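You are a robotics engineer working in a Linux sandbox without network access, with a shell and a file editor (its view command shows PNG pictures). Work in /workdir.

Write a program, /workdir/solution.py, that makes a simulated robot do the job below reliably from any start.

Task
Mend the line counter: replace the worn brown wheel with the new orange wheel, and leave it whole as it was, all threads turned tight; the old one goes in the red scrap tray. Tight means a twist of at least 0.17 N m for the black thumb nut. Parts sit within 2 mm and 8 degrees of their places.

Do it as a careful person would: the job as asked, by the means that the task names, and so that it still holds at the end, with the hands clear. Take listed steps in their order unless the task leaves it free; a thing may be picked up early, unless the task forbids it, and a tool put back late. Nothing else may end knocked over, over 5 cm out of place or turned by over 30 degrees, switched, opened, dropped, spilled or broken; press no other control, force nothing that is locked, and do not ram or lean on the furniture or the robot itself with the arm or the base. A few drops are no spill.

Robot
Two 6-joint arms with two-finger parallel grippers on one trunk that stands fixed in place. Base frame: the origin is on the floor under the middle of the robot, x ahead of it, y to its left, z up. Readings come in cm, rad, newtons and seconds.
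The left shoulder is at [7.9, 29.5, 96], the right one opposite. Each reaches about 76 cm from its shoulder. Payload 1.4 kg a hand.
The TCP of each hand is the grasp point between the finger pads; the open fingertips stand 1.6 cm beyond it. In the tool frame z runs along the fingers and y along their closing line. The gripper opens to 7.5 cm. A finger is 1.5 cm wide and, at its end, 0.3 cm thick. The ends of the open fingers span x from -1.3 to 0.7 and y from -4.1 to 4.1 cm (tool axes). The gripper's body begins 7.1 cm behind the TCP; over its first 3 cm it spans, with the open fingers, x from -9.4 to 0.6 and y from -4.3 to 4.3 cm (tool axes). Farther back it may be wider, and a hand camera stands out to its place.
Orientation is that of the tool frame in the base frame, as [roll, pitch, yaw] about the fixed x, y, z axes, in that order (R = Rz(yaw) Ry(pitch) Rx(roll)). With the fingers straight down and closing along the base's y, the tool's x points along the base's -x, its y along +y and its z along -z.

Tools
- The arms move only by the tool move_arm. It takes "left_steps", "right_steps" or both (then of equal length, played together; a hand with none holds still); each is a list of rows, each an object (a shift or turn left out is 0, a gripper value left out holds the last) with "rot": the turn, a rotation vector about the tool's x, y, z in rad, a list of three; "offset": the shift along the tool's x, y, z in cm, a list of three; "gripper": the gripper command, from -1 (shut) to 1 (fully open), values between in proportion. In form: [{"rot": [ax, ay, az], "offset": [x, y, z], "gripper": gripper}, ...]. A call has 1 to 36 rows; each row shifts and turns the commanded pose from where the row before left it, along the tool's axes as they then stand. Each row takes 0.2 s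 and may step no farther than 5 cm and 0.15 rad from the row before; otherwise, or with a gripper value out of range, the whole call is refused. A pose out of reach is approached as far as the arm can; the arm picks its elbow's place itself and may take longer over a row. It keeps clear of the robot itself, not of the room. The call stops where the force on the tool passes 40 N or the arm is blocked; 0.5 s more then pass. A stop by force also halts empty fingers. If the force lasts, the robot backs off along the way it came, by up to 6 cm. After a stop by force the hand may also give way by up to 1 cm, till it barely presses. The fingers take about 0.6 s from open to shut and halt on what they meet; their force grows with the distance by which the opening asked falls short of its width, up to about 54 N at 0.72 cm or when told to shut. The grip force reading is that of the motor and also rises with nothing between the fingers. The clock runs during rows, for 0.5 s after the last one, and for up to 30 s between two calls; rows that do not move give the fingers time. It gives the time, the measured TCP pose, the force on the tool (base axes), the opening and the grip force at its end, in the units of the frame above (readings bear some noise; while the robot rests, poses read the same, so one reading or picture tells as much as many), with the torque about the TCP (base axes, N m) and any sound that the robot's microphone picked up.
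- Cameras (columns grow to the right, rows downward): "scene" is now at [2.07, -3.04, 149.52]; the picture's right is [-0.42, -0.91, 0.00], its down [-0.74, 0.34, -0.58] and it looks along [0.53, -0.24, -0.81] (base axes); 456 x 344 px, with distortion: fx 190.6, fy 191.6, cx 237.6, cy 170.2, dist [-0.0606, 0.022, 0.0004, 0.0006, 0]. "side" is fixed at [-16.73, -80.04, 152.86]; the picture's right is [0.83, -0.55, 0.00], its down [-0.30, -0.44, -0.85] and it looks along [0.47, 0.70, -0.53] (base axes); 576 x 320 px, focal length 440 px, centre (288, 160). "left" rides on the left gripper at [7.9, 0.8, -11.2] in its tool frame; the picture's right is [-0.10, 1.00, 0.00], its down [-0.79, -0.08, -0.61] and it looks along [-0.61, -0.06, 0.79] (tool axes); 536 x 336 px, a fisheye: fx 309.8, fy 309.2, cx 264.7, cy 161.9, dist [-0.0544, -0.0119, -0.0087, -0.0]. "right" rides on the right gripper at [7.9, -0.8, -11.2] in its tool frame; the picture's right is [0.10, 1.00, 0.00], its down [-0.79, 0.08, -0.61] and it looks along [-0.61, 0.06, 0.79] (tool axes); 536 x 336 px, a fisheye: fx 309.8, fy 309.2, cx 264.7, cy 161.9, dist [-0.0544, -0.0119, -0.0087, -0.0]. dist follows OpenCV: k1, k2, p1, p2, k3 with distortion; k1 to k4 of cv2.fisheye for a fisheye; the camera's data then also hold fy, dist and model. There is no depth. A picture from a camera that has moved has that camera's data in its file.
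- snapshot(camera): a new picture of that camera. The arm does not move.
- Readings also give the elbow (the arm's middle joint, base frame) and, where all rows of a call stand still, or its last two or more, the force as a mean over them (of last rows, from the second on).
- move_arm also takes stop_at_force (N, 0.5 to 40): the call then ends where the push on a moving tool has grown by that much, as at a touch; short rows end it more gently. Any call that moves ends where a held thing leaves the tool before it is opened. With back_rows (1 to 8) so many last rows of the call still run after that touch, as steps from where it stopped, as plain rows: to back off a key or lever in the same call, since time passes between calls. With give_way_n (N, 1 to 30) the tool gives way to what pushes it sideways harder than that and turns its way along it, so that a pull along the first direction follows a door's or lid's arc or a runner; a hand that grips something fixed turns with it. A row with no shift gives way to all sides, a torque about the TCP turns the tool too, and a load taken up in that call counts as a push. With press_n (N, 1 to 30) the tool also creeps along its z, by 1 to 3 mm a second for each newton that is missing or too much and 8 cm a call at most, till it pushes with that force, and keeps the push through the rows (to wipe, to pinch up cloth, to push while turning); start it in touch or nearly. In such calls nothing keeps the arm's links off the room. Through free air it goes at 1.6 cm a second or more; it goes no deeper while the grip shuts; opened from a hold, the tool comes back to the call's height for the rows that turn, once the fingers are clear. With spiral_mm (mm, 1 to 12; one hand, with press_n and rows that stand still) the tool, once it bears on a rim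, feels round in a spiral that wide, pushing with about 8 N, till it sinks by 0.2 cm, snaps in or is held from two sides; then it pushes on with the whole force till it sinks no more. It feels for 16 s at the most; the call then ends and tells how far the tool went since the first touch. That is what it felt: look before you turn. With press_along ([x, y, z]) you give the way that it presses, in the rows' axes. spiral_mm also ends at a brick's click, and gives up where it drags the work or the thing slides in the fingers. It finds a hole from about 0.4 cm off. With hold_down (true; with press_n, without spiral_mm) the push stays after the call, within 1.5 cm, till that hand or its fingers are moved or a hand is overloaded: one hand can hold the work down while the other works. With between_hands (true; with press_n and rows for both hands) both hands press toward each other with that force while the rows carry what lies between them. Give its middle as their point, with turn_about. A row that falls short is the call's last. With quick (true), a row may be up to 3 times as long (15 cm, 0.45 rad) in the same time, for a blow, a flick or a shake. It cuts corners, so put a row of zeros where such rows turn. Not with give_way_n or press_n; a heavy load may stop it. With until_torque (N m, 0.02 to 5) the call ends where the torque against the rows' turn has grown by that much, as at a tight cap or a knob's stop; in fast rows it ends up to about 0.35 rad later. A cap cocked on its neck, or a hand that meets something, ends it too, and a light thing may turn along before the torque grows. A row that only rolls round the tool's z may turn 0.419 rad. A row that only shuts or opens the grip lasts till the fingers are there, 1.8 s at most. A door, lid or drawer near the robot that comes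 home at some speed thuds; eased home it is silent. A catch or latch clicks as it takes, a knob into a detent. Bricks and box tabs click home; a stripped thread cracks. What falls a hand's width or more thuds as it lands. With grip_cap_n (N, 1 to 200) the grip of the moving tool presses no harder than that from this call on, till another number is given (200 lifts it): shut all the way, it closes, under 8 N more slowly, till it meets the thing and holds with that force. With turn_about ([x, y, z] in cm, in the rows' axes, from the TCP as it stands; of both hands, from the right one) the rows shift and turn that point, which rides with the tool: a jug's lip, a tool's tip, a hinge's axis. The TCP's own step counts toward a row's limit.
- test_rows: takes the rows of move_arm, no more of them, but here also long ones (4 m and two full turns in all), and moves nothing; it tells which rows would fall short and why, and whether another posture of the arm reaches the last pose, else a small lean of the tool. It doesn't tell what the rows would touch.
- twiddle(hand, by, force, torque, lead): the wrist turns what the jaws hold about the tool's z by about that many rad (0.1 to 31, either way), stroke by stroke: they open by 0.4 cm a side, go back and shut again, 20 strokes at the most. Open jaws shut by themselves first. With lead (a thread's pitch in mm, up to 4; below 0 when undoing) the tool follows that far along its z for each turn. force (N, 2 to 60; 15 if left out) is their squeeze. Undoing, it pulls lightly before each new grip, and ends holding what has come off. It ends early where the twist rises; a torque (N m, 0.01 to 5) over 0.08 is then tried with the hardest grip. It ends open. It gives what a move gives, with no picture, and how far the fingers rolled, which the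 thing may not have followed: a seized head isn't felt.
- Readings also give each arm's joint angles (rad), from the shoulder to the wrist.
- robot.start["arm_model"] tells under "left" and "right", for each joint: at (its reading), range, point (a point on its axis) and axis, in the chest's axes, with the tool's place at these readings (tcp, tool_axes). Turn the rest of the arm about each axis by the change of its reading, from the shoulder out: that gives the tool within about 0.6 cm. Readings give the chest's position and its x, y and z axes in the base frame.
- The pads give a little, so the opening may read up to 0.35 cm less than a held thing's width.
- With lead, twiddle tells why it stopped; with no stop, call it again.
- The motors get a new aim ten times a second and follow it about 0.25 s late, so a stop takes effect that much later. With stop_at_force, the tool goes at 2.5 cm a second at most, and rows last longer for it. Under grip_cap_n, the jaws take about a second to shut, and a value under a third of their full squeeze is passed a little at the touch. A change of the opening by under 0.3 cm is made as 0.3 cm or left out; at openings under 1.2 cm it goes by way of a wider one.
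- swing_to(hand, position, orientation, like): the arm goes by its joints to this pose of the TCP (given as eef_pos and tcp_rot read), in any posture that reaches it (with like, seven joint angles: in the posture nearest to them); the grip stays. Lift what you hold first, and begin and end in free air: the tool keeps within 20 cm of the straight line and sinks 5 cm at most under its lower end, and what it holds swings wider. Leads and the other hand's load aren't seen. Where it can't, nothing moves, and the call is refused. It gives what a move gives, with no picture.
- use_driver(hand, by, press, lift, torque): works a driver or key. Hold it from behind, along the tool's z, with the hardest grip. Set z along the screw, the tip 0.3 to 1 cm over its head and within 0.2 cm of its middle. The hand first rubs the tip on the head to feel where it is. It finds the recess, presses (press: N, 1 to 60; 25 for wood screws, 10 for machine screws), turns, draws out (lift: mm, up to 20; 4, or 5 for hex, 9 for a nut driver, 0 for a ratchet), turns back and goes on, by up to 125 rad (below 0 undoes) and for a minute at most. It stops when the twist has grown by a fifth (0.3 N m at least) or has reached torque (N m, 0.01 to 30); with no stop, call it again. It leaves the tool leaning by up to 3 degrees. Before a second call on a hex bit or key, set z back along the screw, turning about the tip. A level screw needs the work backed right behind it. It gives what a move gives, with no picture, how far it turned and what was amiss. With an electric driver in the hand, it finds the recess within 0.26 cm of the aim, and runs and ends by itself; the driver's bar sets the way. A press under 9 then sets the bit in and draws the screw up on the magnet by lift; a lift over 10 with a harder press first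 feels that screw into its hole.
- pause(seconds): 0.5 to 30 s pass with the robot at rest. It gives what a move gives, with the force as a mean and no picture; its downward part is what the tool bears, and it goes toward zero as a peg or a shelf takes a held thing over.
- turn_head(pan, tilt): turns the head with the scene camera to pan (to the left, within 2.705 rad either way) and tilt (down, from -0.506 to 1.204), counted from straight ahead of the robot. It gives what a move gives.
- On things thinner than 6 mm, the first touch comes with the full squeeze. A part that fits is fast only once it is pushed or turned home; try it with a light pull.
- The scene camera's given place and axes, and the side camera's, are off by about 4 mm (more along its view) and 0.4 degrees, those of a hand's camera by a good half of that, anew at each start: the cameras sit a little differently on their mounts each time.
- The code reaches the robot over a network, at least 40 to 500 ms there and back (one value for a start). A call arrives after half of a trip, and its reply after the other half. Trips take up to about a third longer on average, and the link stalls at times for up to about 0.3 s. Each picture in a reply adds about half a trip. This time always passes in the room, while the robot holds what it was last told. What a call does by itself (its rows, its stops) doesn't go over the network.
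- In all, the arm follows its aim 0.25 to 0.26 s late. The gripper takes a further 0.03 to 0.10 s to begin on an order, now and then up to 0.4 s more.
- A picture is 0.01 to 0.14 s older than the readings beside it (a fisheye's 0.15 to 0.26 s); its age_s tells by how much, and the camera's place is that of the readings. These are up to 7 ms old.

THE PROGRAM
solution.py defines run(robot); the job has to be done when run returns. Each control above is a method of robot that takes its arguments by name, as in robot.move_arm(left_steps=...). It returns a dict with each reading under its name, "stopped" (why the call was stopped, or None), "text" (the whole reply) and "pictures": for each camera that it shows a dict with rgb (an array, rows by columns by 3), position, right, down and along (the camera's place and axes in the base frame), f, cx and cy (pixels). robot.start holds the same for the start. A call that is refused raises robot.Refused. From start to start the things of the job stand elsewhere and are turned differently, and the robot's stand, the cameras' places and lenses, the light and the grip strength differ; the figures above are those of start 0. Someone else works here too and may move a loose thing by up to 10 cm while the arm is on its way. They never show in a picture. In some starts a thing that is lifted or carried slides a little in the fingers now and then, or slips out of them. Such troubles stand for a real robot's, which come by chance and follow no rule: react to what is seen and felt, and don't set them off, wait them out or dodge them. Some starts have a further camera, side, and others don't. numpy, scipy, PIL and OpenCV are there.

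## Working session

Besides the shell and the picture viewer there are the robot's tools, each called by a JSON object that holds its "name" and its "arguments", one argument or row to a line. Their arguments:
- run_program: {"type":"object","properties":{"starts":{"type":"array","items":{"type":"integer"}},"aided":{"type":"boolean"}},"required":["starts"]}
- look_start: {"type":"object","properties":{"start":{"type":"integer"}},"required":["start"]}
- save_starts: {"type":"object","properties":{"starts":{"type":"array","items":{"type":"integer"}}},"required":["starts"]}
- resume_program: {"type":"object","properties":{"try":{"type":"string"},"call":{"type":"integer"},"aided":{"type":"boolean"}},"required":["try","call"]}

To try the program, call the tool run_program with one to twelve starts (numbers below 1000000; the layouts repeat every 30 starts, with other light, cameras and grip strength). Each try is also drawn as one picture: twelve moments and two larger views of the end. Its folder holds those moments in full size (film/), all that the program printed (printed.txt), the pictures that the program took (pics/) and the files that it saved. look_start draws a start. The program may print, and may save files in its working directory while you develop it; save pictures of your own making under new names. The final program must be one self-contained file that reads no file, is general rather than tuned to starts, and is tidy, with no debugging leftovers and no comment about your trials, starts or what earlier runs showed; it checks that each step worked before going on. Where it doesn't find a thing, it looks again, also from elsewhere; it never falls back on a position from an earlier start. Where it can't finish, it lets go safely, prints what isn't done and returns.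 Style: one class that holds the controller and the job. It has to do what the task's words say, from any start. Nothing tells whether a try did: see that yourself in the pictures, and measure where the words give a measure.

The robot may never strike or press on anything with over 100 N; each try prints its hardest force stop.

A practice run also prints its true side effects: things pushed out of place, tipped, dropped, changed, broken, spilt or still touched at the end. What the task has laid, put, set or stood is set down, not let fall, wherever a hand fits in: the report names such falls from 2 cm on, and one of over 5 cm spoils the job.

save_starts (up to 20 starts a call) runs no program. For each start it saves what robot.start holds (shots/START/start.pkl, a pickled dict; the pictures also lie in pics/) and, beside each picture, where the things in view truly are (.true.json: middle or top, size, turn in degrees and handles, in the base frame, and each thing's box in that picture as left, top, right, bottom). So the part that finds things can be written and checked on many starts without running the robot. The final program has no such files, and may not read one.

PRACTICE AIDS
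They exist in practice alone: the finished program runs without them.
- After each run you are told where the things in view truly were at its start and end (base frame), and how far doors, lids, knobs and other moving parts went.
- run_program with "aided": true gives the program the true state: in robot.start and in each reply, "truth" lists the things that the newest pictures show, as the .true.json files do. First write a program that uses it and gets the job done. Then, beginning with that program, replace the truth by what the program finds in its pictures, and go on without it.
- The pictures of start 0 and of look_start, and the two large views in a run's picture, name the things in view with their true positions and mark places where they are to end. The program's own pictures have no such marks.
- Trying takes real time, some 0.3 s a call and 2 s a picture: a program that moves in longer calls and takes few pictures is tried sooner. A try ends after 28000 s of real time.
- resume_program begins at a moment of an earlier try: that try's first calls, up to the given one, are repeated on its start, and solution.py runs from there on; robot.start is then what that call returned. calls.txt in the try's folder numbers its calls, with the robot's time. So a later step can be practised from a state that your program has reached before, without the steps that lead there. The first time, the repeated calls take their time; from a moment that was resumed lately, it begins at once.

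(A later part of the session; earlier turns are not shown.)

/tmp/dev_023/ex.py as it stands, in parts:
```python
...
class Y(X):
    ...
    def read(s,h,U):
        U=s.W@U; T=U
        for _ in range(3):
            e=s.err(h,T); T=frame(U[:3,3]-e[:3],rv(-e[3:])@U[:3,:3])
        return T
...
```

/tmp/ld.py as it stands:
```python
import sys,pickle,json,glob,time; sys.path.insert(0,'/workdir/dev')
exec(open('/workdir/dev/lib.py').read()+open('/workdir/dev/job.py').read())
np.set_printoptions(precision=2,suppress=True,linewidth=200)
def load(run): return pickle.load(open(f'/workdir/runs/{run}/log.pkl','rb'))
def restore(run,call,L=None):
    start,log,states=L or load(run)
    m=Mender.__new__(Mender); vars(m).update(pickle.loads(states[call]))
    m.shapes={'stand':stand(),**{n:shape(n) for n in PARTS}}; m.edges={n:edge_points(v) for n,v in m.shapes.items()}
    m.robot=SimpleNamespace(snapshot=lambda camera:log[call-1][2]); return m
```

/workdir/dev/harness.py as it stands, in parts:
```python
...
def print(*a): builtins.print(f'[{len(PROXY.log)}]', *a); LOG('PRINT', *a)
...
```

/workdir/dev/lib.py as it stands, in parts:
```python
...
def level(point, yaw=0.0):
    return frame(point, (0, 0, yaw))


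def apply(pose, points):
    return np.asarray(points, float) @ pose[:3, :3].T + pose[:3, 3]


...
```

```bash
cd /workdir; cp -r dev /tmp/dev_024; awk '$1>=232 && $1<=275' runs/024_start46/dbg.txt | grep -v settle | cut -c1-190 | head -40; python3 - <<'E'
exec(open('/tmp/ld.py').read())
start,log,states=load('024_start46')
for c in range(255,268):
    n,a,r=log[c-1]
    w=[t for t in r.get('truth',[]) if 'bridge' in t['name'] or 'nut' in t['name']]
    print(c,n,r.get('left_eef_pos'),r.get('left_finger_gap'),[(t['name'][-3:],t['centre'],t['tilt']) for t in w], r.get('stopped') and r['stopped'][:30])
print([c+1 for c in range(250,290) if log[c][0]=='snapshot'])
E
```

```text
232 407 stroke [0.17 -0.03 0.3] M [0.07, -0.02, 0.06] grip 4.05 0.1 true (([0. , -5.8, 7.2]), -134.0, 0)
232 407 arrived True [-0.55 0.78 -0.89]
234 410 stroke [0.11 -0.08 1.02] M [-0.11, 0.01, -0.04] grip 2.35 51.6 true (([0.2, -5.9, 8.1]), -34.0, 0)
236 413 glide miss [1.34 -1.81 2.94] F [4.2, -3.2, 0.8] load [-0.14 -5.61 8.1] true (([-0.1, -5.6, 8.]), -34.0, 1)
241 421 look good 0.81 share 0.33 n 151 tip [-17.84 9.65 5.02] moved [-1.82 0.13 1.08]
241 421 sight right nut good 1.00 share 0.42 n 26 [-17.7 9.64 4.49] moved [0.2 -0.01 -0.06] rot [0.3 2.9 0.1] true (([-17.6, 9.6, 4.4]), -57.0, 3)
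241 421 sight right nut good 1.00 share 0.47 n 29 [-17.66 9.64 4.47] moved [0.6 -0.04 4.22] rot [0.3 2.6 0.1] true (([-17.6, 9.6, 4.4]), -57.0, 3)
243 425 glide miss [-1.8 0.55 -5.23] F [-0.7, -0.2, 7.5] load [-17.01 9.54 0.02] true (([-16.9, 9.5, 0.]), -56.0, 2)
247 429 look good 0.79 share 0.31 n 143 tip [-16.92 9.33 4.97] moved [-0.03 1.3 -0.2]
247 429 sight right nut good 1.00 share 1.00 n 57 [-17.02 9.52 0.07] moved [-0.03 -0.23 0.67] rot [-0. 0.2 -4.9] true (([-16.9, 9.5, 0.]), -56.0, 0)
247 429 MARK ===== 2 bridge -> table
247 429 plan ('left', 'tilt 20', ([0., 0.]), 'cost 0.2') to [-10.8 9.2 0.] 0.0s
249 433 look good 0.98 share 0.42 n 448 tip [0.02 -0.16 10.9] moved [-0.94 -1.84 0.33]
254 444 glide miss [2.07 0.36 0.67] F [0.9, -0.3, 1.3]
255 446 glide miss [-1.01 1.49 -1.17] F [-0.2, -1.4, 2.2]
256 447 glide miss [0.18 0.17 0.45] F [-0.3, -0.7, 1.3]
256 447 arrived True [-0.2 -0.19 -0.44]
258 449 look good 0.96 share 0.33 n 255 tip [0.06 0.02 6.96] moved [0.64 0.43 0.15]
258 449 sight bridge good 0.92 share 0.70 n 271 [0.01 0.01 5.59] moved [-0.43 -0.14 -0.12] rot [0. 0.5 0.1] true (([0. , 0. , 5.6]), -90.0, 0)
260 453 STOPPED stopped in row 4 (left hand): the held thing left the tool; the commanded pose is now the measured one
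260 453 KEY heard thud
260 453 PRINT Trying again: the bridge left the fingers.
264 459 look good 0.90 share 0.53 n 217 tip [-12.87 6.03 13.07] moved [-0.73 1.16 -0.37]
264 459 sight bridge good 0.10 share 0.83 n 19 [-5.43 5.75 0.01] moved [16.12 -1.42 0.06] rot [0. 0. 0.1] true None
264 459 sight bridge good 0.15 share 0.55 n 22 [-12.5 1.56 0.01] moved [-8.17 8.01 0.06] rot [-0.1 -0.2 30.7] true None
266 462 look good 0.89 share 0.63 n 267 tip [-11.7 -0.07 13.32] moved [0.16 0.63 0.22]
266 462 sight bridge good 0.11 share 0.80 n 20 [-5.33 3.9 0.01] moved [17.13 -20.01 0.09] rot [0. -0. 0.3] true (([-14.3, 3.3, 0.7]), -53.0, 113)
266 462 sight bridge good 0.36 share 0.28 n 28 [-13.05 2.44 -0.01] moved [-24.5 28.42 -0.06] rot [-0. 0. 36.] true (([-14.3, 3.3, 0.7]), -53.0, 113)
268 465 look good 0.87 share 0.61 n 226 tip [-11.93 12.93 13.22] moved [-1.44 -0.49 0.48]
268 465 sight bridge good 0.11 share 0.83 n 20 [-5.33 6.43 0.] moved [17.09 5.37 0.04] rot [0. 0. -0.2] true (([-14.3, 3.3, 0.7]), -53.0, 113)
268 465 sight bridge good 0.20 share 0.54 n 24 [-13.12 0.99 -0.05] moved [-18.73 5.88 -0.46] rot [0.1 -0.1 30.4] true (([-14.3, 3.3, 0.7]), -53.0, 113)
270 468 look good 0.80 share 0.57 n 166 tip [-21.63 -0.05 13.29] moved [0.45 1.19 -0.19]
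270 468 sight bridge good 0.32 share 0.48 n 26 [-2.59 5.91 0.02] moved [44.49 0.18 0.23] rot [-0. 0. -0.1] true (([-14.3, 3.3, 0.7]), -53.0, 113)
270 468 sight bridge good 0.41 share 0.82 n 75 [-13.91 3.55 0.] moved [-10.74 3.87 0.04] rot [-0.1 -0. 42.3] true (([-14.3, 3.3, 0.7]), -53.0, 113)
270 468 sight bridge good 0.18 share 0.77 n 23 [-25.26 -21.88 0.] moved [-6.59 -18.79 0.01] rot [0. -0.1 -6.3] true (([-14.3, 3.3, 0.7]), -53.0, 113)
272 472 look good 0.82 share 0.27 n 75 tip [-21.74 12.92 13.27] moved [0. 0. 0.]
272 472 sight bridge good 0.36 share 0.80 n 55 [-13.89 2.97 -0.04] moved [-14.43 5.05 -0.43] rot [-0.2 -0.1 39.5] true (([-14.3, 3.3, 0.7]), -53.0, 113)
272 472 sight bridge good 0.17 share 0.78 n 23 [-25.25 -8.75 -0.01] moved [-6.51 -1.5 -0.05] rot [0. -0.1 -5.9] true (([-14.3, 3.3, 0.7]), -53.0, 113)
274 476 look good 0.97 share 0.38 n 247 tip [1.3 -0.13 13.48] moved [-0.87 -1.45 0.28]
255 move_arm [51.46, 4.07, 83.14] 5.54 [('dge', [51.5, 4.5, 81.0], 0), ('nut', [35.1, -4.9, 74.7], 0), ('nut', [34.6, 14.0, 74.7], 0)] None
256 move_arm [51.35, 4.19, 82.68] 5.54 [('dge', [51.5, 4.5, 81.0], 0), ('nut', [35.1, -4.9, 74.7], 0), ('nut', [34.6, 14.0, 74.7], 0)] None
257 move_arm [51.37, 4.19, 82.67] 3.94 [('dge', [51.5, 4.5, 81.0], 0), ('nut', [35.1, -4.9, 74.7], 0), ('nut', [34.6, 14.0, 74.7], 0)] None
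258 snapshot None None [('dge', [51.5, 4.5, 81.0], 0), ('nut', [35.1, -4.9, 74.7], 0), ('nut', [34.6, 14.0, 74.7], 0)] None
259 move_arm [51.13, 4.4, 87.12] 3.94 [('dge', [51.2, 4.6, 85.3], 1), ('nut', [35.1, -4.9, 74.7], 0), ('nut', [34.6, 14.0, 74.7], 0)] None
260 move_arm [44.29, 10.04, 87.36] 0.0 [('dge', [37.2, 7.8, 76.1], 113), ('nut', [35.1, -4.9, 74.7], 0), ('nut', [15.4, 14.6, 5.2], 174)] stopped in row 4 (left hand): 
261 move_arm [44.28, 10.01, 87.36] 1.51 [('dge', [37.2, 7.8, 76.1], 113), ('nut', [35.1, -4.9, 74.7], 0), ('nut', [15.4, 14.5, 5.3], 180)] None
262 move_arm [44.39, 9.91, 90.71] 1.51 [('dge', [37.2, 7.8, 76.1], 113), ('nut', [35.1, -4.9, 74.7], 0), ('nut', [15.4, 14.5, 5.3], 180)] None
263 move_arm [38.46, 10.07, 88.71] 7.45 [] None
264 snapshot None None [] None
265 move_arm [39.53, 3.95, 89.0] 7.45 [('dge', [37.2, 7.8, 76.1], 113), ('nut', [35.1, -4.9, 74.7], 0), ('nut', [15.4, 14.5, 5.3], 180)] None
266 snapshot None None [('dge', [37.2, 7.8, 76.1], 113), ('nut', [35.1, -4.9, 74.7], 0), ('nut', [15.4, 14.5, 5.3], 180)] None
267 move_arm [39.56, 17.12, 88.72] 7.45 [('dge', [37.2, 7.8, 76.1], 113), ('nut', [35.1, -4.9, 74.7], 0), ('nut', [15.4, 14.5, 5.3], 180)] None
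[258, 264, 266, 268, 270, 272, 274, 276, 278, 280, 282, 284, 286, 288, 290]
```

```bash
cd /workdir && python3 - <<'E'
exec(open('/tmp/ld.py').read())
import re
KEY={'bridge':'bridge','gear':'gear','old wheel':'brown','new wheel':'orange'}
for f in sorted(glob.glob('/workdir/runs/0[12][0-9]_*/dbg.txt')):
    txt=open(f).read()
    ms=[m for m in re.findall(r'^(\d+) (\d+) PRINT.*?the ([a-z ]+) left the fingers',txt,re.M) if m[2] in KEY]
    if not ms: continue
    start,log,states=pickle.load(open(f[:-7]+'log.pkl','rb'))
    b=[t for t in start.get('truth',[]) if 'bridge' in t['name']]
    W=level((*b[0]['centre'][:2],74),np.radians(b[0]['yaw']+90))
    for c,t,name in ms[:2]:
        c=int(c); n,a,r=log[c-1]; side='left' if 'left_steps' in a else 'right'
        prev=next(x[2] for x in log[c-2::-1] if side+'_eef_pos' in x[2])
        land=next(([(apply(inv(W),t['centre']).round(1),t['tilt'],t['yaw']) for t in x[2].get('truth',[]) if KEY[name] in t['name']] for x in log[c+2:c+20] if any(KEY[name] in t['name'] for t in x[2].get('truth',[]))),None)
        print(f[14:-8],name,'tcp',apply(inv(W),prev[side+'_eef_pos']).round(1),'->',apply(inv(W),r[side+'_eef_pos']).round(1),len(a[side+'_steps']),r['stopped'] and r['stopped'][8:17],'gap',r[side+'_finger_gap'],'land',land)
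E
awk '$1>=290 && $1<=372' runs/024_start45/dbg.txt | grep -E "plan|PRINT|load|MARK" | cut -c1-170 | awk 'NR<=14 || NR>32'
```

```text
019_start27 gear tcp [-0.2 -0.2  6. ] -> [-0.1 -0.2 11.2] 6 in row 6  gap 0.0 land [(array([0. , 0. , 4.9]), 0, -78.0)]
019_start7 bridge tcp [-0.6 -0.4 12.6] -> [-13.8   0.4  11.1] 12 in row 8  gap 0.0 land [(array([-14.6,   2. ,   1.4]), 0, -95.0)]
022_start24 gear tcp [-8.4 18.1  2.1] -> [-8.1 18.1  6.6] 10 in row 5  gap 0.0 land [(array([-8.4, 18.1,  0.5]), 0, -49.0)]
022_start26 new wheel tcp [-8.8 15.3  2. ] -> [-8.8 15.3 11.5] 10 None gap 4.22 land [(array([-8.4, 15. ,  0.8]), 0, -125.0)]
023_start13 old wheel tcp [-0.8 -0.7  3.8] -> [-0.6 -0.7  8.7] 8 in row 5  gap 0.0 land [(array([0. , 0. , 2.6]), 0, -90.0)]
023_start44 bridge tcp [-0.5  0.5 11.4] -> [-11.2   1.4   9.6] 10 in row 7  gap 0.0 land [(array([-11.7,   0.2,   1.4]), 0, -84.0)]
023_start59 gear tcp [-4.4 13.8  6.8] -> [-4.3 14.   3.9] 3 in row 3  gap 0.0 land [(array([-3.8, 12.2,  0.5]), 0, -67.0)]
024_start34 gear tcp [ -9.5 -11.6   2.1] -> [ -9.2 -11.5   8. ] 11 in row 7  gap 0.0 land [(array([ -9.3, -12.1,   0.5]), 0, -93.0)]
024_start46 bridge tcp [-0.4 -0.1 13.1] -> [-7.2  5.5 13.4] 12 in row 4  gap 0.0 land [(array([-14.3,   3.3,   2.1]), 113, -53.0)]
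293 536 glide miss [0.29 0.07 -1.97] F [0.1, 0.7, 1.1] load [-0.25 -0.21 6.89] true (([-0.3, -0.3, 7.]), -67.0, 0)
294 538 glide miss [1.4 -0.1 1.05] F [-0.4, 0.8, 0.9] load [-0.36 -0.2 6.28] true (([-0.4, -0.3, 6.4]), -67.0, 1)
295 540 glide miss [0.26 -0.4 -5.24] F [-0.5, 0.4, 5.1] load [-0.25 -0.16 6.11] true (([-0.3, -0.3, 6.2]), -67.0, 1)
304 557 glide miss [2.38 0.98 1.12] F [-0.6, -0.3, 0.5] load [-0.33 -0.23 6.58] true (([-0.4, -0.4, 6.7]), -67.0, 1)
305 559 glide miss [3.1 1.56 2.13] F [-1.9, -1.5, 1.4] load [-0.41 -0.29 6.17] true (([-0.5, -0.4, 6.3]), -67.0, 1)
306 561 glide miss [-2.34 -1.05 -3.14] F [-1.7, -0.7, 2.4] load [0.14 -0.02 5.9] true (([0. , -0.1, 6.]), -67.0, 0)
307 563 glide miss [-3.72 -1.41 -9.43] F [-1.8, -1.0, 6.3] load [0.14 0.05 5.83] true (([0., 0., 6.]), -67.0, 0)
313 573 glide miss [0.53 -0.1 -1.54] F [0.9, -0.3, 1.1] load [-0.19 -0.12 6.84] true (([-0.3, -0.2, 6.9]), -67.0, 1)
314 574 glide miss [0.44 0.43 0.13] F [0.8, -0.7, 1.1] load [-0.19 -0.17 6.38] true (([-0.3, -0.2, 6.4]), -67.0, 1)
315 576 glide miss [1.41 0.75 -5.22] F [-3.2, -1.6, 4.4] load [-0.28 -0.2 6.11] true (([-0.3, -0.2, 6.2]), -67.0, 1)
321 586 glide miss [1.59 0.25 0.41] F [0.0, 0.4, 1.3] load [-0.08 -0.1 6.65] true (([-0.2, -0.1, 6.7]), -66.0, 1)
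322 587 glide miss [2.41 0.77 1.42] F [-1.0, -1.1, 0.8] load [-0.17 -0.15 6.24] true (([-0.3, -0.1, 6.3]), -66.0, 1)
323 589 glide miss [2.55 0.79 -5.34] F [-2.4, -0.7, 3.8] load [-0.18 -0.15 6.11] true (([-0.3, -0.1, 6.2]), -66.0, 1)
328 596 glide miss [0.74 0.19 -1.51] F [0.2, 0.0, 1.8] load [-0.23 -0.06 6.84] true (([-0.3, -0.2, 6.9]), -66.0, 1)
```

```bash
cd /workdir && awk '$1>=262 && $1<=366' runs/024_start45/dbg.txt | grep -E "plan|PRINT|load|MARK|settle" | sed -E 's/F \[[^]]*\]//; s/true \(\(/T/; s/glide miss/g/' | cut -c1-110 | head -70
```

```text
263 477 MARK ===== 6 new wheel -> seat
263 477 plan ('right', 'tilt 30', ([20., 0.]), 'cost 1.1') to [0. 0. 1.8] 3.2s
271 497 settle 5 miss [-0.15 -0.12 0.27] bias [0.73 1.67 3.82]
282 518 settle 3 miss [0.41 -0.54 -0.55] bias [3.49 0.66 4.8]
284 521 settle 1 miss [-0.74 -0.89 -0.17] bias [2.97 0.04 4.68]
285 523 g [2.42 0.11 0.02]  load [-0.25 -0.01 6.69] T[-0.3, -0.1, 6.7]), -67.0, 1)
286 524 g [3.28 1.25 2.25]  load [-0.34 -0.13 6.16] T[-0.4, -0.2, 6.2]), -67.0, 1)
287 527 g [-2.15 -2.01 -5.04]  load [0.21 0.21 6.09] T[0.2, 0.1, 6.2]), -67.0, 0)
290 531 settle 2 miss [0.02 0.06 0.31] bias [2.98 0.08 4.9]
292 534 settle 1 miss [0.54 0.18 0.28] bias [3.36 0.2 5.1]
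293 536 g [0.29 0.07 -1.97]  load [-0.25 -0.21 6.89] T[-0.3, -0.3, 7.]), -67.0, 0)
294 538 g [1.4 -0.1 1.05]  load [-0.36 -0.2 6.28] T[-0.4, -0.3, 6.4]), -67.0, 1)
295 540 g [0.26 -0.4 -5.24]  load [-0.25 -0.16 6.11] T[-0.3, -0.3, 6.2]), -67.0, 1)
300 550 settle 4 miss [-0.08 0.93 0.02] bias [3.59 0.65 4.15]
303 556 settle 2 miss [-0.06 0.41 1.34] bias [2.51 0.72 4.61]
304 557 g [2.38 0.98 1.12]  load [-0.33 -0.23 6.58] T[-0.4, -0.4, 6.7]), -67.0, 1)
305 559 g [3.1 1.56 2.13]  load [-0.41 -0.29 6.17] T[-0.5, -0.4, 6.3]), -67.0, 1)
306 561 g [-2.34 -1.05 -3.14]  load [0.14 -0.02 5.9] T[0. , -0.1, 6.]), -67.0, 0)
307 563 g [-3.72 -1.41 -9.43]  load [0.14 0.05 5.83] T[0., 0., 6.]), -67.0, 0)
310 568 settle 2 miss [0.83 0.24 0.05] bias [3.09 0.88 4.65]
312 571 settle 1 miss [0.28 0.49 0.31] bias [3.29 1.22 4.87]
313 573 g [0.53 -0.1 -1.54]  load [-0.19 -0.12 6.84] T[-0.3, -0.2, 6.9]), -67.0, 1)
314 574 g [0.44 0.43 0.13]  load [-0.19 -0.17 6.38] T[-0.3, -0.2, 6.4]), -67.0, 1)
315 576 g [1.41 0.75 -5.22]  load [-0.28 -0.2 6.11] T[-0.3, -0.2, 6.2]), -67.0, 1)
318 580 settle 2 miss [0.17 -0.66 -0.73] bias [3.41 0.76 4.36]
320 584 settle 1 miss [-0.73 -0.38 -0.17] bias [2.9 0.49 4.24]
321 586 g [1.59 0.25 0.41]  load [-0.08 -0.1 6.65] T[-0.2, -0.1, 6.7]), -66.0, 1)
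322 587 g [2.41 0.77 1.42]  load [-0.17 -0.15 6.24] T[-0.3, -0.1, 6.3]), -66.0, 1)
323 589 g [2.55 0.79 -5.34]  load [-0.18 -0.15 6.11] T[-0.3, -0.1, 6.2]), -66.0, 1)
326 594 settle 2 miss [-0.47 -0.25 -0.82] bias [2.57 0.32 3.67]
327 594 settle 0 miss [-0.12 -0.13 -0.26] bias [2.57 0.32 3.67]
328 596 g [0.74 0.19 -1.51]  load [-0.23 -0.06 6.84] T[-0.3, -0.2, 6.9]), -66.0, 1)
329 597 g [1.54 0.75 2.2]  load [-0.31 -0.12 6.17] T[-0.4, -0.2, 6.3]), -66.0, 1)
330 599 g [1.54 0.57 -5.16]  load [-0.31 -0.09 6.1] T[-0.4, -0.2, 6.2]), -66.0, 1)
333 604 settle 2 miss [-0.01 0.29 0.19] bias [2.56 0.52 3.8]
334 604 settle 0 miss [0.26 0. 0.56] bias [2.56 0.52 3.8]
335 606 g [-0.04 1.48 -1.28]  load [0.03 -0.03 6.82] T[-0.1, 0.1, 6.9]), -66.0, 1)
336 608 g [1.47 0.95 1.53]  load [-0.13 0.02 6.23] T[-0.3, 0. , 6.3]), -66.0, 1)
337 610 g [-1.13 -0.19 -3.22]  load [0.14 0.14 5.91] T[0. , 0.1, 6.]), -66.0, 0)
338 612 g [-2.61 -0.73 -9.91]  load [0.15 0.06 5.88] T[0. , 0.1, 6.]), -66.0, 0)
341 616 settle 2 miss [0.06 -0.04 -1.49] bias [2.6 0.49 2.75]
343 619 settle 1 miss [0.02 0.01 0.98] bias [2.62 0.5 3.44]
344 621 g [1.7 0.26 0.83]  load [-0.17 -0.2 6.61] T[-0.3, -0.3, 6.7]), -66.0, 1)
345 623 g [1.7 1.17 2.44]  load [-0.17 -0.3 6.15] T[-0.3, -0.3, 6.2]), -66.0, 1)
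346 625 g [1.81 0.77 -5.23]  load [-0.18 -0.25 6.11] T[-0.3, -0.3, 6.2]), -66.0, 1)
349 629 settle 2 miss [-0.45 -0.11 -0.29] bias [2.31 0.42 3.23]
350 629 settle 0 miss [-0.07 -0.27 0.24] bias [2.31 0.42 3.23]
351 631 g [0.68 1.29 0.28]  load [0.26 -0.15 6.66] T[0.2, -0.1, 6.8]), -66.0, 1)
352 633 g [2.25 1.6 2.92]  load [0.09 -0.18 6.1] T[0. , -0.2, 6.2]), -66.0, 1)
353 635 g [1.86 0.58 -3.26]  load [0.13 -0.07 5.91] T[0.1, -0.1, 6.]), -66.0, 1)
354 637 g [0.59 -0.35 -9.84]  load [0.13 0.1 5.86] T[0.1, 0. , 6.]), -66.0, 1)
357 641 settle 2 miss [-0.41 -0.21 0.31] bias [2.02 0.28 3.45]
359 645 settle 1 miss [0.38 0.6 1.31] bias [2.28 0.7 4.36]
360 646 g [2.99 1.19 1.28]  load [-0.56 -0.13 6.57] T[-0.6, -0.2, 6.6]), -66.0, 1)
361 648 g [4.24 1.9 2.4]  load [-0.68 -0.2 6.15] T[-0.7, -0.2, 6.2]), -66.0, 1)
362 650 g [3.45 1.8 -5.08]  load [-0.6 -0.19 6.09] T[-0.7, -0.2, 6.2]), -66.0, 1)
363 650 PRINT Trying again: the new wheel does not go on.
```

```bash
cd /workdir && ls && ls dev && wc -l dev/lib.py dev/job.py && cat dev/build.sh && cat /tmp/ed.py
```

```text
dev
pics
runs
shots
show_truth.py
solution.py
start0
base0.py
base1.py
build.sh
bundle.py
cam.py
ex.py
fing.py
harness.py
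job.py
kin.py
lib.py
mk.sh
model.py
res.sh
sheet.py
show.py
vis.py
  374 dev/lib.py
  909 dev/job.py
 1283 total
#!/bin/bash
# build.sh final | dev | resume RUN CALL [EXP.py]
cd /workdir
cat dev/lib.py dev/job.py > solution.py
[ "$1" = final ] && exit
cat dev/harness.py >> solution.py
if [ "$1" = resume ]; then
python3 -c "
import pickle,base64
print('BLOB =',repr(base64.b64encode(pickle.load(open('runs/$2/log.pkl','rb'))[2][$3]).decode()))" >> solution.py
[ -n "$4" ] && cat $4 >> solution.py
fi
python3 -c "import ast;ast.parse(open('solution.py').read())"
class E:
    def __init__(s,p): s.p=p; s.s=open(p).read()
    def rep(s,a,b,n=1):
        assert s.s.count(a)==n,(a,s.s.count(a)); s.s=s.s.replace(a,b)
    def between(s,a,b,new):
        i=s.s.index(a); j=s.s.index(b,i); s.s=s.s[:i]+new+s.s[j:]
    def save(s): open(s.p,'w').write(s.s)
J=E('/workdir/dev/job.py'); L=E('/workdir/dev/lib.py'); H=E('/workdir/dev/harness.py')
def save(): J.save(); L.save(); H.save()
```

```bash
cd /workdir && cat dev/lib.py
```

```text
"""Replaces the worn wheel of a line counter.

The head camera maps the table. The hand cameras then fit a model of the counter and its parts to
the edges in their pictures, which tells where the hands truly are and how a part sits in the fingers.

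Lengths are in cm and angles in rad. Poses are 4 x 4 matrices and, unless they are called "read",
lie in the counter's frame: origin on the table under the axle, x away from the robot, y along the bridge.
"""
from contextlib import suppress
from functools import lru_cache
from itertools import islice, product, takewhile
from types import SimpleNamespace

import cv2
import numpy as np
from numpy.linalg import inv, norm
from scipy.spatial import ConvexHull
from scipy.spatial.transform import Rotation


# ---------------------------------------------------------------- poses and kinematics

def frame(shift=(0, 0, 0), turn=(0, 0, 0)):
    """A pose from a position and a rotation vector or matrix."""
    pose = np.eye(4)
    pose[:3, :3] = turn if np.ndim(turn) == 2 else cv2.Rodrigues(np.array(turn, float))[0]
    pose[:3, 3] = shift
    return pose


def level(point, yaw=0.0):
    return frame(point, (0, 0, yaw))


def apply(pose, points):
    return np.asarray(points, float) @ pose[:3, :3].T + pose[:3, 3]


def turn_of(pose):
    return cv2.Rodrigues(np.ascontiguousarray(pose[:3, :3]))[0][:, 0]


def twist_of(pose):
    return np.r_[pose[:3, 3], turn_of(pose)]


def yaw_of(pose):
    """Heading of a part or of the hand, told by its y axis."""
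    return np.arctan2(-pose[0, 1], pose[1, 1])


def wrap(angle):
    return (angle + np.pi) % (2 * np.pi) - np.pi


def line(start, end, step, turn_step):
    """Evenly spaced poses after start, up to and including end. The heading never goes round the back."""
    shift, swing = end[:3, 3] - start[:3, 3], np.array([0, 0, yaw_of(end) - yaw_of(start)])
    turn = turn_of(inv(frame(turn=swing) @ start) @ end)
    count = max(1, int(np.ceil(max(norm(shift) / step, (norm(swing) + norm(turn)) / turn_step))))
    return [frame(start[:3, 3] + shift * part, (frame(turn=swing * part) @ start @ frame(turn=turn * part))[:3, :3])
            for part in np.arange(1, count + 1) / count]


def forward(arm, joints):
    """The read pose of the tool, and the twist about the base's origin that each joint gives it."""
    pose, points, axes = np.eye(4), [], []
    for point, axis, angle in zip(arm.points, arm.axes, joints - arm.home):
        points.append(apply(pose, point))
        axes.append(pose[:3, :3] @ axis)
        link = frame(turn=axis * angle)
        link[:3, 3] = point - link[:3, :3] @ point
        pose = pose @ link
    return pose @ arm.home_pose, np.c_[np.cross(points, axes), axes].T


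def solve(arm, pose, joints):
    """The joint angles nearest to a read pose, and their least distance from a limit (negative if out of reach)."""
    scale, (low, high) = np.array([1, 1, 1, 20, 20, 20]), arm.limits
    for _ in range(25):
        reached, twists = forward(arm, joints)
        miss = np.r_[pose[:3, 3] - reached[:3, 3], turn_of(pose @ inv(reached))] * scale
        if norm(miss) < 0.002:
            return joints, min((joints - low).min(), (high - joints).min())
        slope = about(reached[:3, 3]) @ twists * scale[:, None]
        for _ in range(2):
            step = np.linalg.solve(slope.T @ slope + 0.5 * np.eye(6), slope.T @ miss)
            slope[:, np.where(step < 0, joints <= low, joints >= high)] = 0
        joints = np.clip(joints + step / max(1, np.abs(step).max() / 0.4), low, high)
    return joints, -1.0


def about(point):
    """Turns a twist about the origin into the same motion told at this point."""
    matrix = np.eye(6)
    matrix[:3, 3:] = np.cross(point, np.eye(3))
    return matrix


# ---------------------------------------------------------------- what things look like

# Tones (see tone) relative to that of the table's wood.
PALETTE = {'wood': (0, 0, 0), 'green': (-0.18, -1.27, -0.34), 'black': (-1.15, -0.6, -0.52),
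           'white': (0.4, -0.52, -0.46), 'brown': (-0.65, 0.1, -0.08), 'brass': (-0.35, 0.45, 0.95),
           'orange': (0, 0.95, 0.4), 'red': (-0.6, 2.4, -0.3), 'cloth': (0, -1.3, 0.7),
           'steel': (-0.2, -0.7, -0.42), 'bright': (0.2, -0.56, -0.49), 'finger': (-1.06, -0.46, -0.41)}
COLOURS, TONES = list(PALETTE), np.array(list(PALETTE.values()))
WOOD_TONE = np.array([4.8, 0.5, 0.47])
PLATE_TOP, TRAY_FLOOR = 1.2, 0.4
CAMERA = [(x, y, z) for x, z in ((9.9, -9.7), (6.0, -12.6), (8.0, -15.2), (11.9, -12.3)) for y in (-3.2, 3.2)]


def solid(colour, corners, fitted=True):
    """A convex body. One that is not fitted only hides what lies behind it."""
    hull = ConvexHull(corners)
    planes = hull.equations
    face, corner = np.nonzero(hull.neighbors > np.arange(len(planes))[:, None])
    faces = planes[np.c_[face, hull.neighbors[face, corner]]]
    edges = hull.points[np.c_[hull.simplices[face, (corner + 1) % 3], hull.simplices[face, (corner + 2) % 3]]]
    sharp = (faces[:, 0, :3] * faces[:, 1, :3]).sum(1) < 1 - 1e-8
    middle = hull.points.mean(0)
    return SimpleNamespace(colour=COLOURS.index(colour), fitted=fitted, edges=edges[sharp], faces=faces[sharp],
                           planes=np.unique(planes.round(7), axis=0), middle=middle,
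                           radius=norm(hull.points - middle, axis=1).max())


def rod(colour, at, radius, low, high, bevel=0.0, half=(0, 0), fitted=True):
    """An upright cylinder; with half, a block whose corners are rounded with that radius."""
    count = 32 if radius > 0.75 else 16
    angles = (np.arange(count) + 0.5) * 2 * np.pi / count
    ring = np.c_[np.cos(angles), np.sin(angles)]
    rings = [(radius, low), (radius, high - bevel), (radius - bevel, high)]
    corners = [np.c_[np.sign(ring) * half + ring * r * (1 + 3.3 / count ** 2), np.full(count, z)] for r, z in rings]
    return solid(colour, np.vstack(corners) + at, fitted)


def stand():
    """The fixed part of the counter: plate, roller, axle, screws and posts."""
    origin = np.zeros(3)
    solids = [rod('green', (0.75, 0, 0), 0.02, 0, 1.2, half=(4.8, 7.46)), rod('white', (3.67, 0, 0), 0.8, 1.85, 3.32),
              rod('steel', origin, 0.8, 1.2, 1.72, fitted=False), rod('bright', origin, 0.8, 1.72, 1.75),
              rod('steel', origin, 0.4, 1.2, 6.08, fitted=False), rod('bright', origin, 0.4, 6.08, 6.18, 0.09)]
    solids += [rod('bright', (x, y, 0), 0.28, 1.2, 1.5, 0.05) for x, y in product((-3.17, 4.67), (-6.5, 6.5))]
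    for at in (0, -5.8, 0), (0, 5.8, 0):
        solids += [rod('steel', at, 0.7, 1.2, 5.54, fitted=False), rod('bright', at, 0.7, 5.54, 5.56),
                   rod('bright', at, 0.26, 5.6, 7.52, 0.08)]
    return solids


def shape(name, at=(0, 0, 0)):
    """The solids of a loose thing that has the middle of its underside at this point."""
    if 'nut' in name:
        return [rod('black', at, 1.25, 0.42, 1.4, 0.05), rod('black', at, 0.7, 0, 0.42, fitted=False)]
    if 'wheel' in name:
        return [rod(PARTS[name].colour, at, 2.575, 0, 1.6, 0.07), rod('bright', at, 1.785, 1.59, 1.61)]
    if name == 'bridge':
        return [rod('green', at, 0.82, 0, 1, half=(0.68, 6.18)), rod('black', at, 0.15, 1, 2.8, 0.1, (1.23, 1.82)),
                rod('white', np.add(at, (0.285, 0, 0)), 0.01, 2.8, 2.81, half=(0.56, 1.52))]
    if name == 'tray':
        walls = [((0, side * 4.85, 0), (5.5, 0)) for side in (-1, 1)] + [((side * 5.85, 0, 0), (0, 4.5)) for side in (-1, 1)]
        return [rod('red', np.add(at, middle), 0.15, 0, 3, half=half) for middle, half in walls] + [
            rod('red', at, 0.3, 0, TRAY_FLOOR, half=(5.5, 4.5))]
    return [rod(PARTS[name].colour, at, PARTS[name].radius, 0, 1)]


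def fingers(gap):
    """The fingers and the gripper's body, in the tool frame."""
    sections = [(1.69, 0.56, -0.66, 0.3, 0.01), (-0.91, 0.6, -2.83, 0.69, 0.07), (-3.91, 0.95, -4.65, 1.52, 0.07),
                (-7.1, 1.2, -6.5, 2.9, 0.07)]
    solids = [solid('finger', list(product((-9.4, 1), (-4.3, 4.3), (-6.6, -13))), False)]
    for side, index in product((-1, 1), range(3)):
        corners = [(x, side * (gap / 2 + y), z) for z, front, back, thick, inset in sections[index:index + 2]
                   for x, y in ((front, inset), (front, thick), (back, inset), (back, 0.3))]
        solids.append(solid('finger', corners, index < 2))
    return solids


@lru_cache(None)
def hand(gap):
    """The fingers, the gripper's body and the camera on its bracket, in the tool frame."""
    bracket = [(x, y, z) for x, z in ((0.6, -11), (0.6, -16), (8.0, -15.2), (6.0, -12.6)) for y in (-2, 2)]
    return fingers(gap) + [solid('finger', CAMERA, False), solid('finger', bracket, False)]


def edge_points(solids):
    """Points all along the edges of these solids."""
    edges = np.vstack([s.edges for s in solids])
    points = edges[:, :1] + (edges[:, 1:] - edges[:, :1]) * np.linspace(0, 1, 20)[:, None]
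    return np.unique((points.reshape(-1, 3) / 0.2).round(), axis=0) * 0.2


def part(colour, radius, height, hold=0.0, seat=(0, 0, 0), pin=6.2):
    """hold: height of the fingertips over its underside; pin: height of the top of its axle or stud."""
    return SimpleNamespace(colour=colour, radius=radius, height=height, hold=hold, seat=np.array(seat, float), pin=pin)


PARTS = {'left nut': part('black', 1.26, 1.4, 0.65, (0, 5.8, 6.6), 7.5),
         'right nut': part('black', 1.26, 1.4, 0.65, (0, -5.8, 6.6), 7.5),
         'bridge': part('green', 2.0, 2.8, 1.4, (0, 0, 5.6), 7.5),
         'gear': part('brass', 1.47, 1.0, 0.33, (0, 0, 4.4)),
         'spacer': part('white', 0.86, 1.0, 0.3, (0, 0, 3.4)),
         'old wheel': part('brown', 2.6, 1.6, 0.45, (0, 0, 1.8)),
         'new wheel': part('orange', 2.6, 1.6, 0.45, (0, 0, 1.8)),
         'tray': part('red', 6.0, 3.0)}


# ---------------------------------------------------------------- fitting solids to a picture

def tone(rgb):
    """Log brightness and two log colour ratios: light and colour cast only add to these."""
    log = np.log(rgb + 10)
    return np.stack([log.mean(-1), 3 * (log[..., 0] - log[..., 1]), 1.5 * (log[..., 1] - log[..., 2])], -1)


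def project(pic, points):
    """Pixels of points given in the camera's frame."""
    k = pic.dist
    off = np.hypot(points[..., 0], points[..., 1]) + 1e-9
    if pic.model == 'fisheye':
        t = np.arctan2(off, points[..., 2])
        t = t * (1 + k[0] * t ** 2 + k[1] * t ** 4 + k[2] * t ** 6 + k[3] * t ** 8)
    else:
        t = off / np.maximum(points[..., 2], 1e-3)
        t = t * (1 + k[0] * t ** 2 + k[1] * t ** 4 + k[4] * t ** 6)
    return points[..., :2] * (t / off)[..., None] * (pic.f, pic.fy) + (pic.cx, pic.cy)


def rays(pic, pixels):
    """Unit directions of a hand camera's pixels."""
    k = pic.dist
    flat = (pixels - (pic.cx, pic.cy)) / (pic.f, pic.fy)
    off = t = norm(flat, axis=-1) + 1e-9
    for _ in range(6):
        t = np.minimum(off / (1 + k[0] * t ** 2 + k[1] * t ** 4 + k[2] * t ** 6 + k[3] * t ** 8), 1.3)
    return np.concatenate([flat * (np.sin(t) / off)[..., None], np.cos(t)[..., None]], -1)


def in_view(pic, points, pixels):
    height, width = pic.rgb.shape[:2]
    inside = ((pixels > 3) & (pixels < (width - 4, height - 4))).all(-1)
    return inside & (points[..., 2] > 0.5 * norm(points, axis=-1))


def sample(image, pixels):
    pixels = pixels.astype(np.float32)
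    return cv2.remap(image, pixels[..., 0], pixels[..., 1], cv2.INTER_LINEAR, borderMode=cv2.BORDER_REPLICATE)


def cast(scene, directions):
    """Depth and index (-1 for none) of the first of the (solid, pose in the camera's frame) that each ray hits."""
    depth, which = np.full(len(directions), np.inf), np.full(len(directions), -1)
    for index, (body, pose) in enumerate(scene):
        middle = apply(pose, body.middle)
        near = np.nonzero(middle @ middle - (directions @ middle) ** 2 < body.radius ** 2)[0]
        normals = body.planes[:, :3] @ pose[:3, :3].T
        along = directions[near] @ normals.T
        reach = (normals @ pose[:3, 3] - body.planes[:, 3]) / np.where(np.abs(along) < 1e-9, 1e-9, along)
        enter = np.where(along < 0, reach, -np.inf).max(1)
        hit = (enter > 0) & (enter < np.where(along >= 0, reach, np.inf).min(1)) & (enter < depth[near])
        depth[near[hit]], which[near[hit]] = enter[hit], index
    return depth, which


def outline(pic, solids, pose, others, step=2.5):
    """The points of the solids' silhouettes that ought to show, with the step in tone across each."""
    eye, marks = inv(pose)[:, 3], []
    for index, body in enumerate(solids):
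        facing = body.faces @ eye > 0
        edges = body.edges[facing[:, 0] != facing[:, 1]]
        if not body.fitted or not len(edges):
            continue
        ends = project(pic, apply(pose, edges))
        length = norm(ends[:, 1] - ends[:, 0], axis=1) + 1e-9
        total = np.cumsum(length)
        at = np.arange(step / 2, total[-1], step)
        edge = np.searchsorted(total, at)
        along = edges[edge, 0] - edges[edge, 1]
        points = edges[edge, 1] + along * ((total[edge] - at) / length[edge])[:, None]
        marks.append(np.c_[points, along / norm(along, axis=1)[:, None], body.middle - points, np.full(len(at), index)])
    marks = np.vstack(marks)
    points, owner = marks[:, :3], marks[:, 9]
    seen = apply(pose, points)
    pixels = project(pic, seen)
    tangent, inward = (project(pic, apply(pose, points + 0.01 * marks[:, k:k + 3])) - pixels for k in (3, 6))
    normals = tangent[:, ::-1] * (1, -1) / (norm(tangent, axis=1)[:, None] + 1e-12)
    normals *= -np.sign((inward * normals).sum(1))[:, None]
    scene = [(body, pose) for body in solids] + others
    across = np.array([-1.5, -0.4, 0.4, 1.5, -4.5, 4.5])[:, None, None]
    depth, which = (a.reshape(6, -1) for a in cast(scene, rays(pic, pixels + across * normals).reshape(-1, 3)))
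    colour = np.array([body.colour for body, _ in scene] + [0])[which]
    finger = colour == COLOURS.index('finger')
    keep = (in_view(pic, seen, pixels) & (which[1] == owner) & (depth[2] > norm(seen, axis=1) - 0.3)
            & (colour[0] == colour[1]) & (colour[1] != colour[2]) & (colour[2] == colour[3])
            & (finger[1] | ~finger.any(0)))
    return SimpleNamespace(points=points[keep], pixels=pixels[keep], normals=normals[keep], share=keep.mean(),
                           steps=(TONES[colour[2]] - TONES[colour[1]])[keep])


def likeness(change, steps):
    """How much of the expected step in tone a change holds."""
    size = norm(steps, axis=-1)
    along = (change * steps).sum(-1) / size
    return np.maximum(along - 0.5 * np.sqrt(np.maximum((change ** 2).sum(-1) - along ** 2, 0)), 0) / size


def match(pic, edge, reach):
    """For each outline point: how far out along its normal the picture's edge lies, and how clear that is."""
    def profile(image, offsets):
        return sample(image, edge.pixels[:, None] + offsets[..., None] * edge.normals[:, None])

    offsets = np.arange(-reach - 1.5, reach + 1.51, 0.5)
    tones, offsets = profile(pic.tone, offsets), offsets[3:-3]
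    score = likeness(tones[:, 6:] - tones[:, :-6], edge.steps[:, None])
    rows = np.arange(len(score))
    best = (np.sqrt(score) * np.exp(-0.5 * (offsets / reach) ** 2)).argmax(1)
    for way in (1, -1) * 4:
        beside = np.clip(best + way, 0, len(offsets) - 1)
        best = np.where(score[rows, beside] > score[rows, best], beside, best)
    found, window = offsets[best], np.arange(-2, 2.01, 0.5)
    for _ in range(2):
        rgb = profile(pic.soft, found[:, None] + window)
        jump, shade = rgb[:, -1] - rgb[:, 0], rgb.mean(1) / norm(rgb.mean(1), axis=1, keepdims=True).clip(1)
        contrast = jump - 0.8 * shade * (jump * shade).sum(1, keepdims=True)
        slope = np.maximum(np.diff((rgb * contrast[:, None]).sum(2), axis=1), 0) ** 2 + 1e-9
        found = found + slope @ (window[1:] - 0.25) / slope.sum(1)
    score = score[rows, best]
    return found, np.clip(score / 0.35, 0, 1) * (score > 0.12)


def search(pic, solids, pose, others, reach, rolls=(0,), scales=(1,)):
    """Slides, rolls and scales the outline over the picture to where it matches best."""
    edge = outline(pic, solids, pose, others, step=4)
    if len(edge.points) < 6:
        return pose
    pitch = 2 if reach <= 24 else 3
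    tones = cv2.GaussianBlur(pic.tone, (0, 0), pitch / 2)
    shifts = np.array(list(product(np.arange(-reach, reach + 0.1, pitch), repeat=2)))
    middle = apply(pose, edge.points.mean(0))
    view, across, options = middle / norm(middle), pitch * edge.normals[:, None], []
    for roll, scale in product(rolls, scales):
        tried = frame(middle * (scale - 1), view * roll) @ pose
        pixels = project(pic, apply(tried, edge.points))[:, None] + shifts
        score = likeness(sample(tones, pixels + across) - sample(tones, pixels - across), edge.steps[:, None])
        score = np.minimum(score, 0.5).sum(0) * (1 - 0.15 * (shifts ** 2).sum(1) / reach ** 2)
        swing = np.cross(view, rays(pic, project(pic, middle) + shifts[score.argmax()]))
        options.append((score.max(), frame(turn=swing) @ tried))
    return max(options, key=lambda option: option[0])[1]


def fit(pic, solids, pose, others, prior, spread):
    """Refines a pose in the camera's frame; spread is the prior's doubt in each shift and turn of the body.

    Gives the pose, the share of the visible outline that matches (good), the share that is visible,
    the number of matched points and the information matrix of the match."""
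    stiffness = np.diag(1 / np.square(spread))
    for reach in 6, 4, 3, 2.5:
        edge = outline(pic, solids, pose, others)
        if len(edge.points) < 8:
            return SimpleNamespace(pose=prior, good=0.0, share=0.0, count=0, information=np.zeros((6, 6)))
        found, clear = match(pic, edge, reach)
        goal = edge.pixels + found[:, None] * edge.normals
        for cut in reach * np.array([1.5, 1, 0.7, 0.7]):
            seen = apply(pose, edge.points)
            pixels = project(pic, seen)
            miss = ((goal - pixels) * edge.normals).sum(1)
            slope = np.stack([((project(pic, seen + 0.01 * axis) - pixels) * edge.normals).sum(1) / 0.01
                              for axis in pose[:3, :3].T], 1)
            slope = np.c_[slope, np.cross(edge.points, slope)]
            weight = clear * np.maximum(1 - (miss / cut) ** 2, 0) ** 2
            information = slope.T @ (slope * weight[:, None])
            pull = slope.T @ (weight * miss) - stiffness @ twist_of(inv(prior) @ pose)
            pose = pose @ frame(*np.split(np.linalg.solve(information + stiffness, pull), 2))
    matched = (clear > 0) & (np.abs(miss) < 1.3)
    return SimpleNamespace(pose=pose, good=matched.mean(), share=edge.share, count=matched.sum(), information=information)
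```

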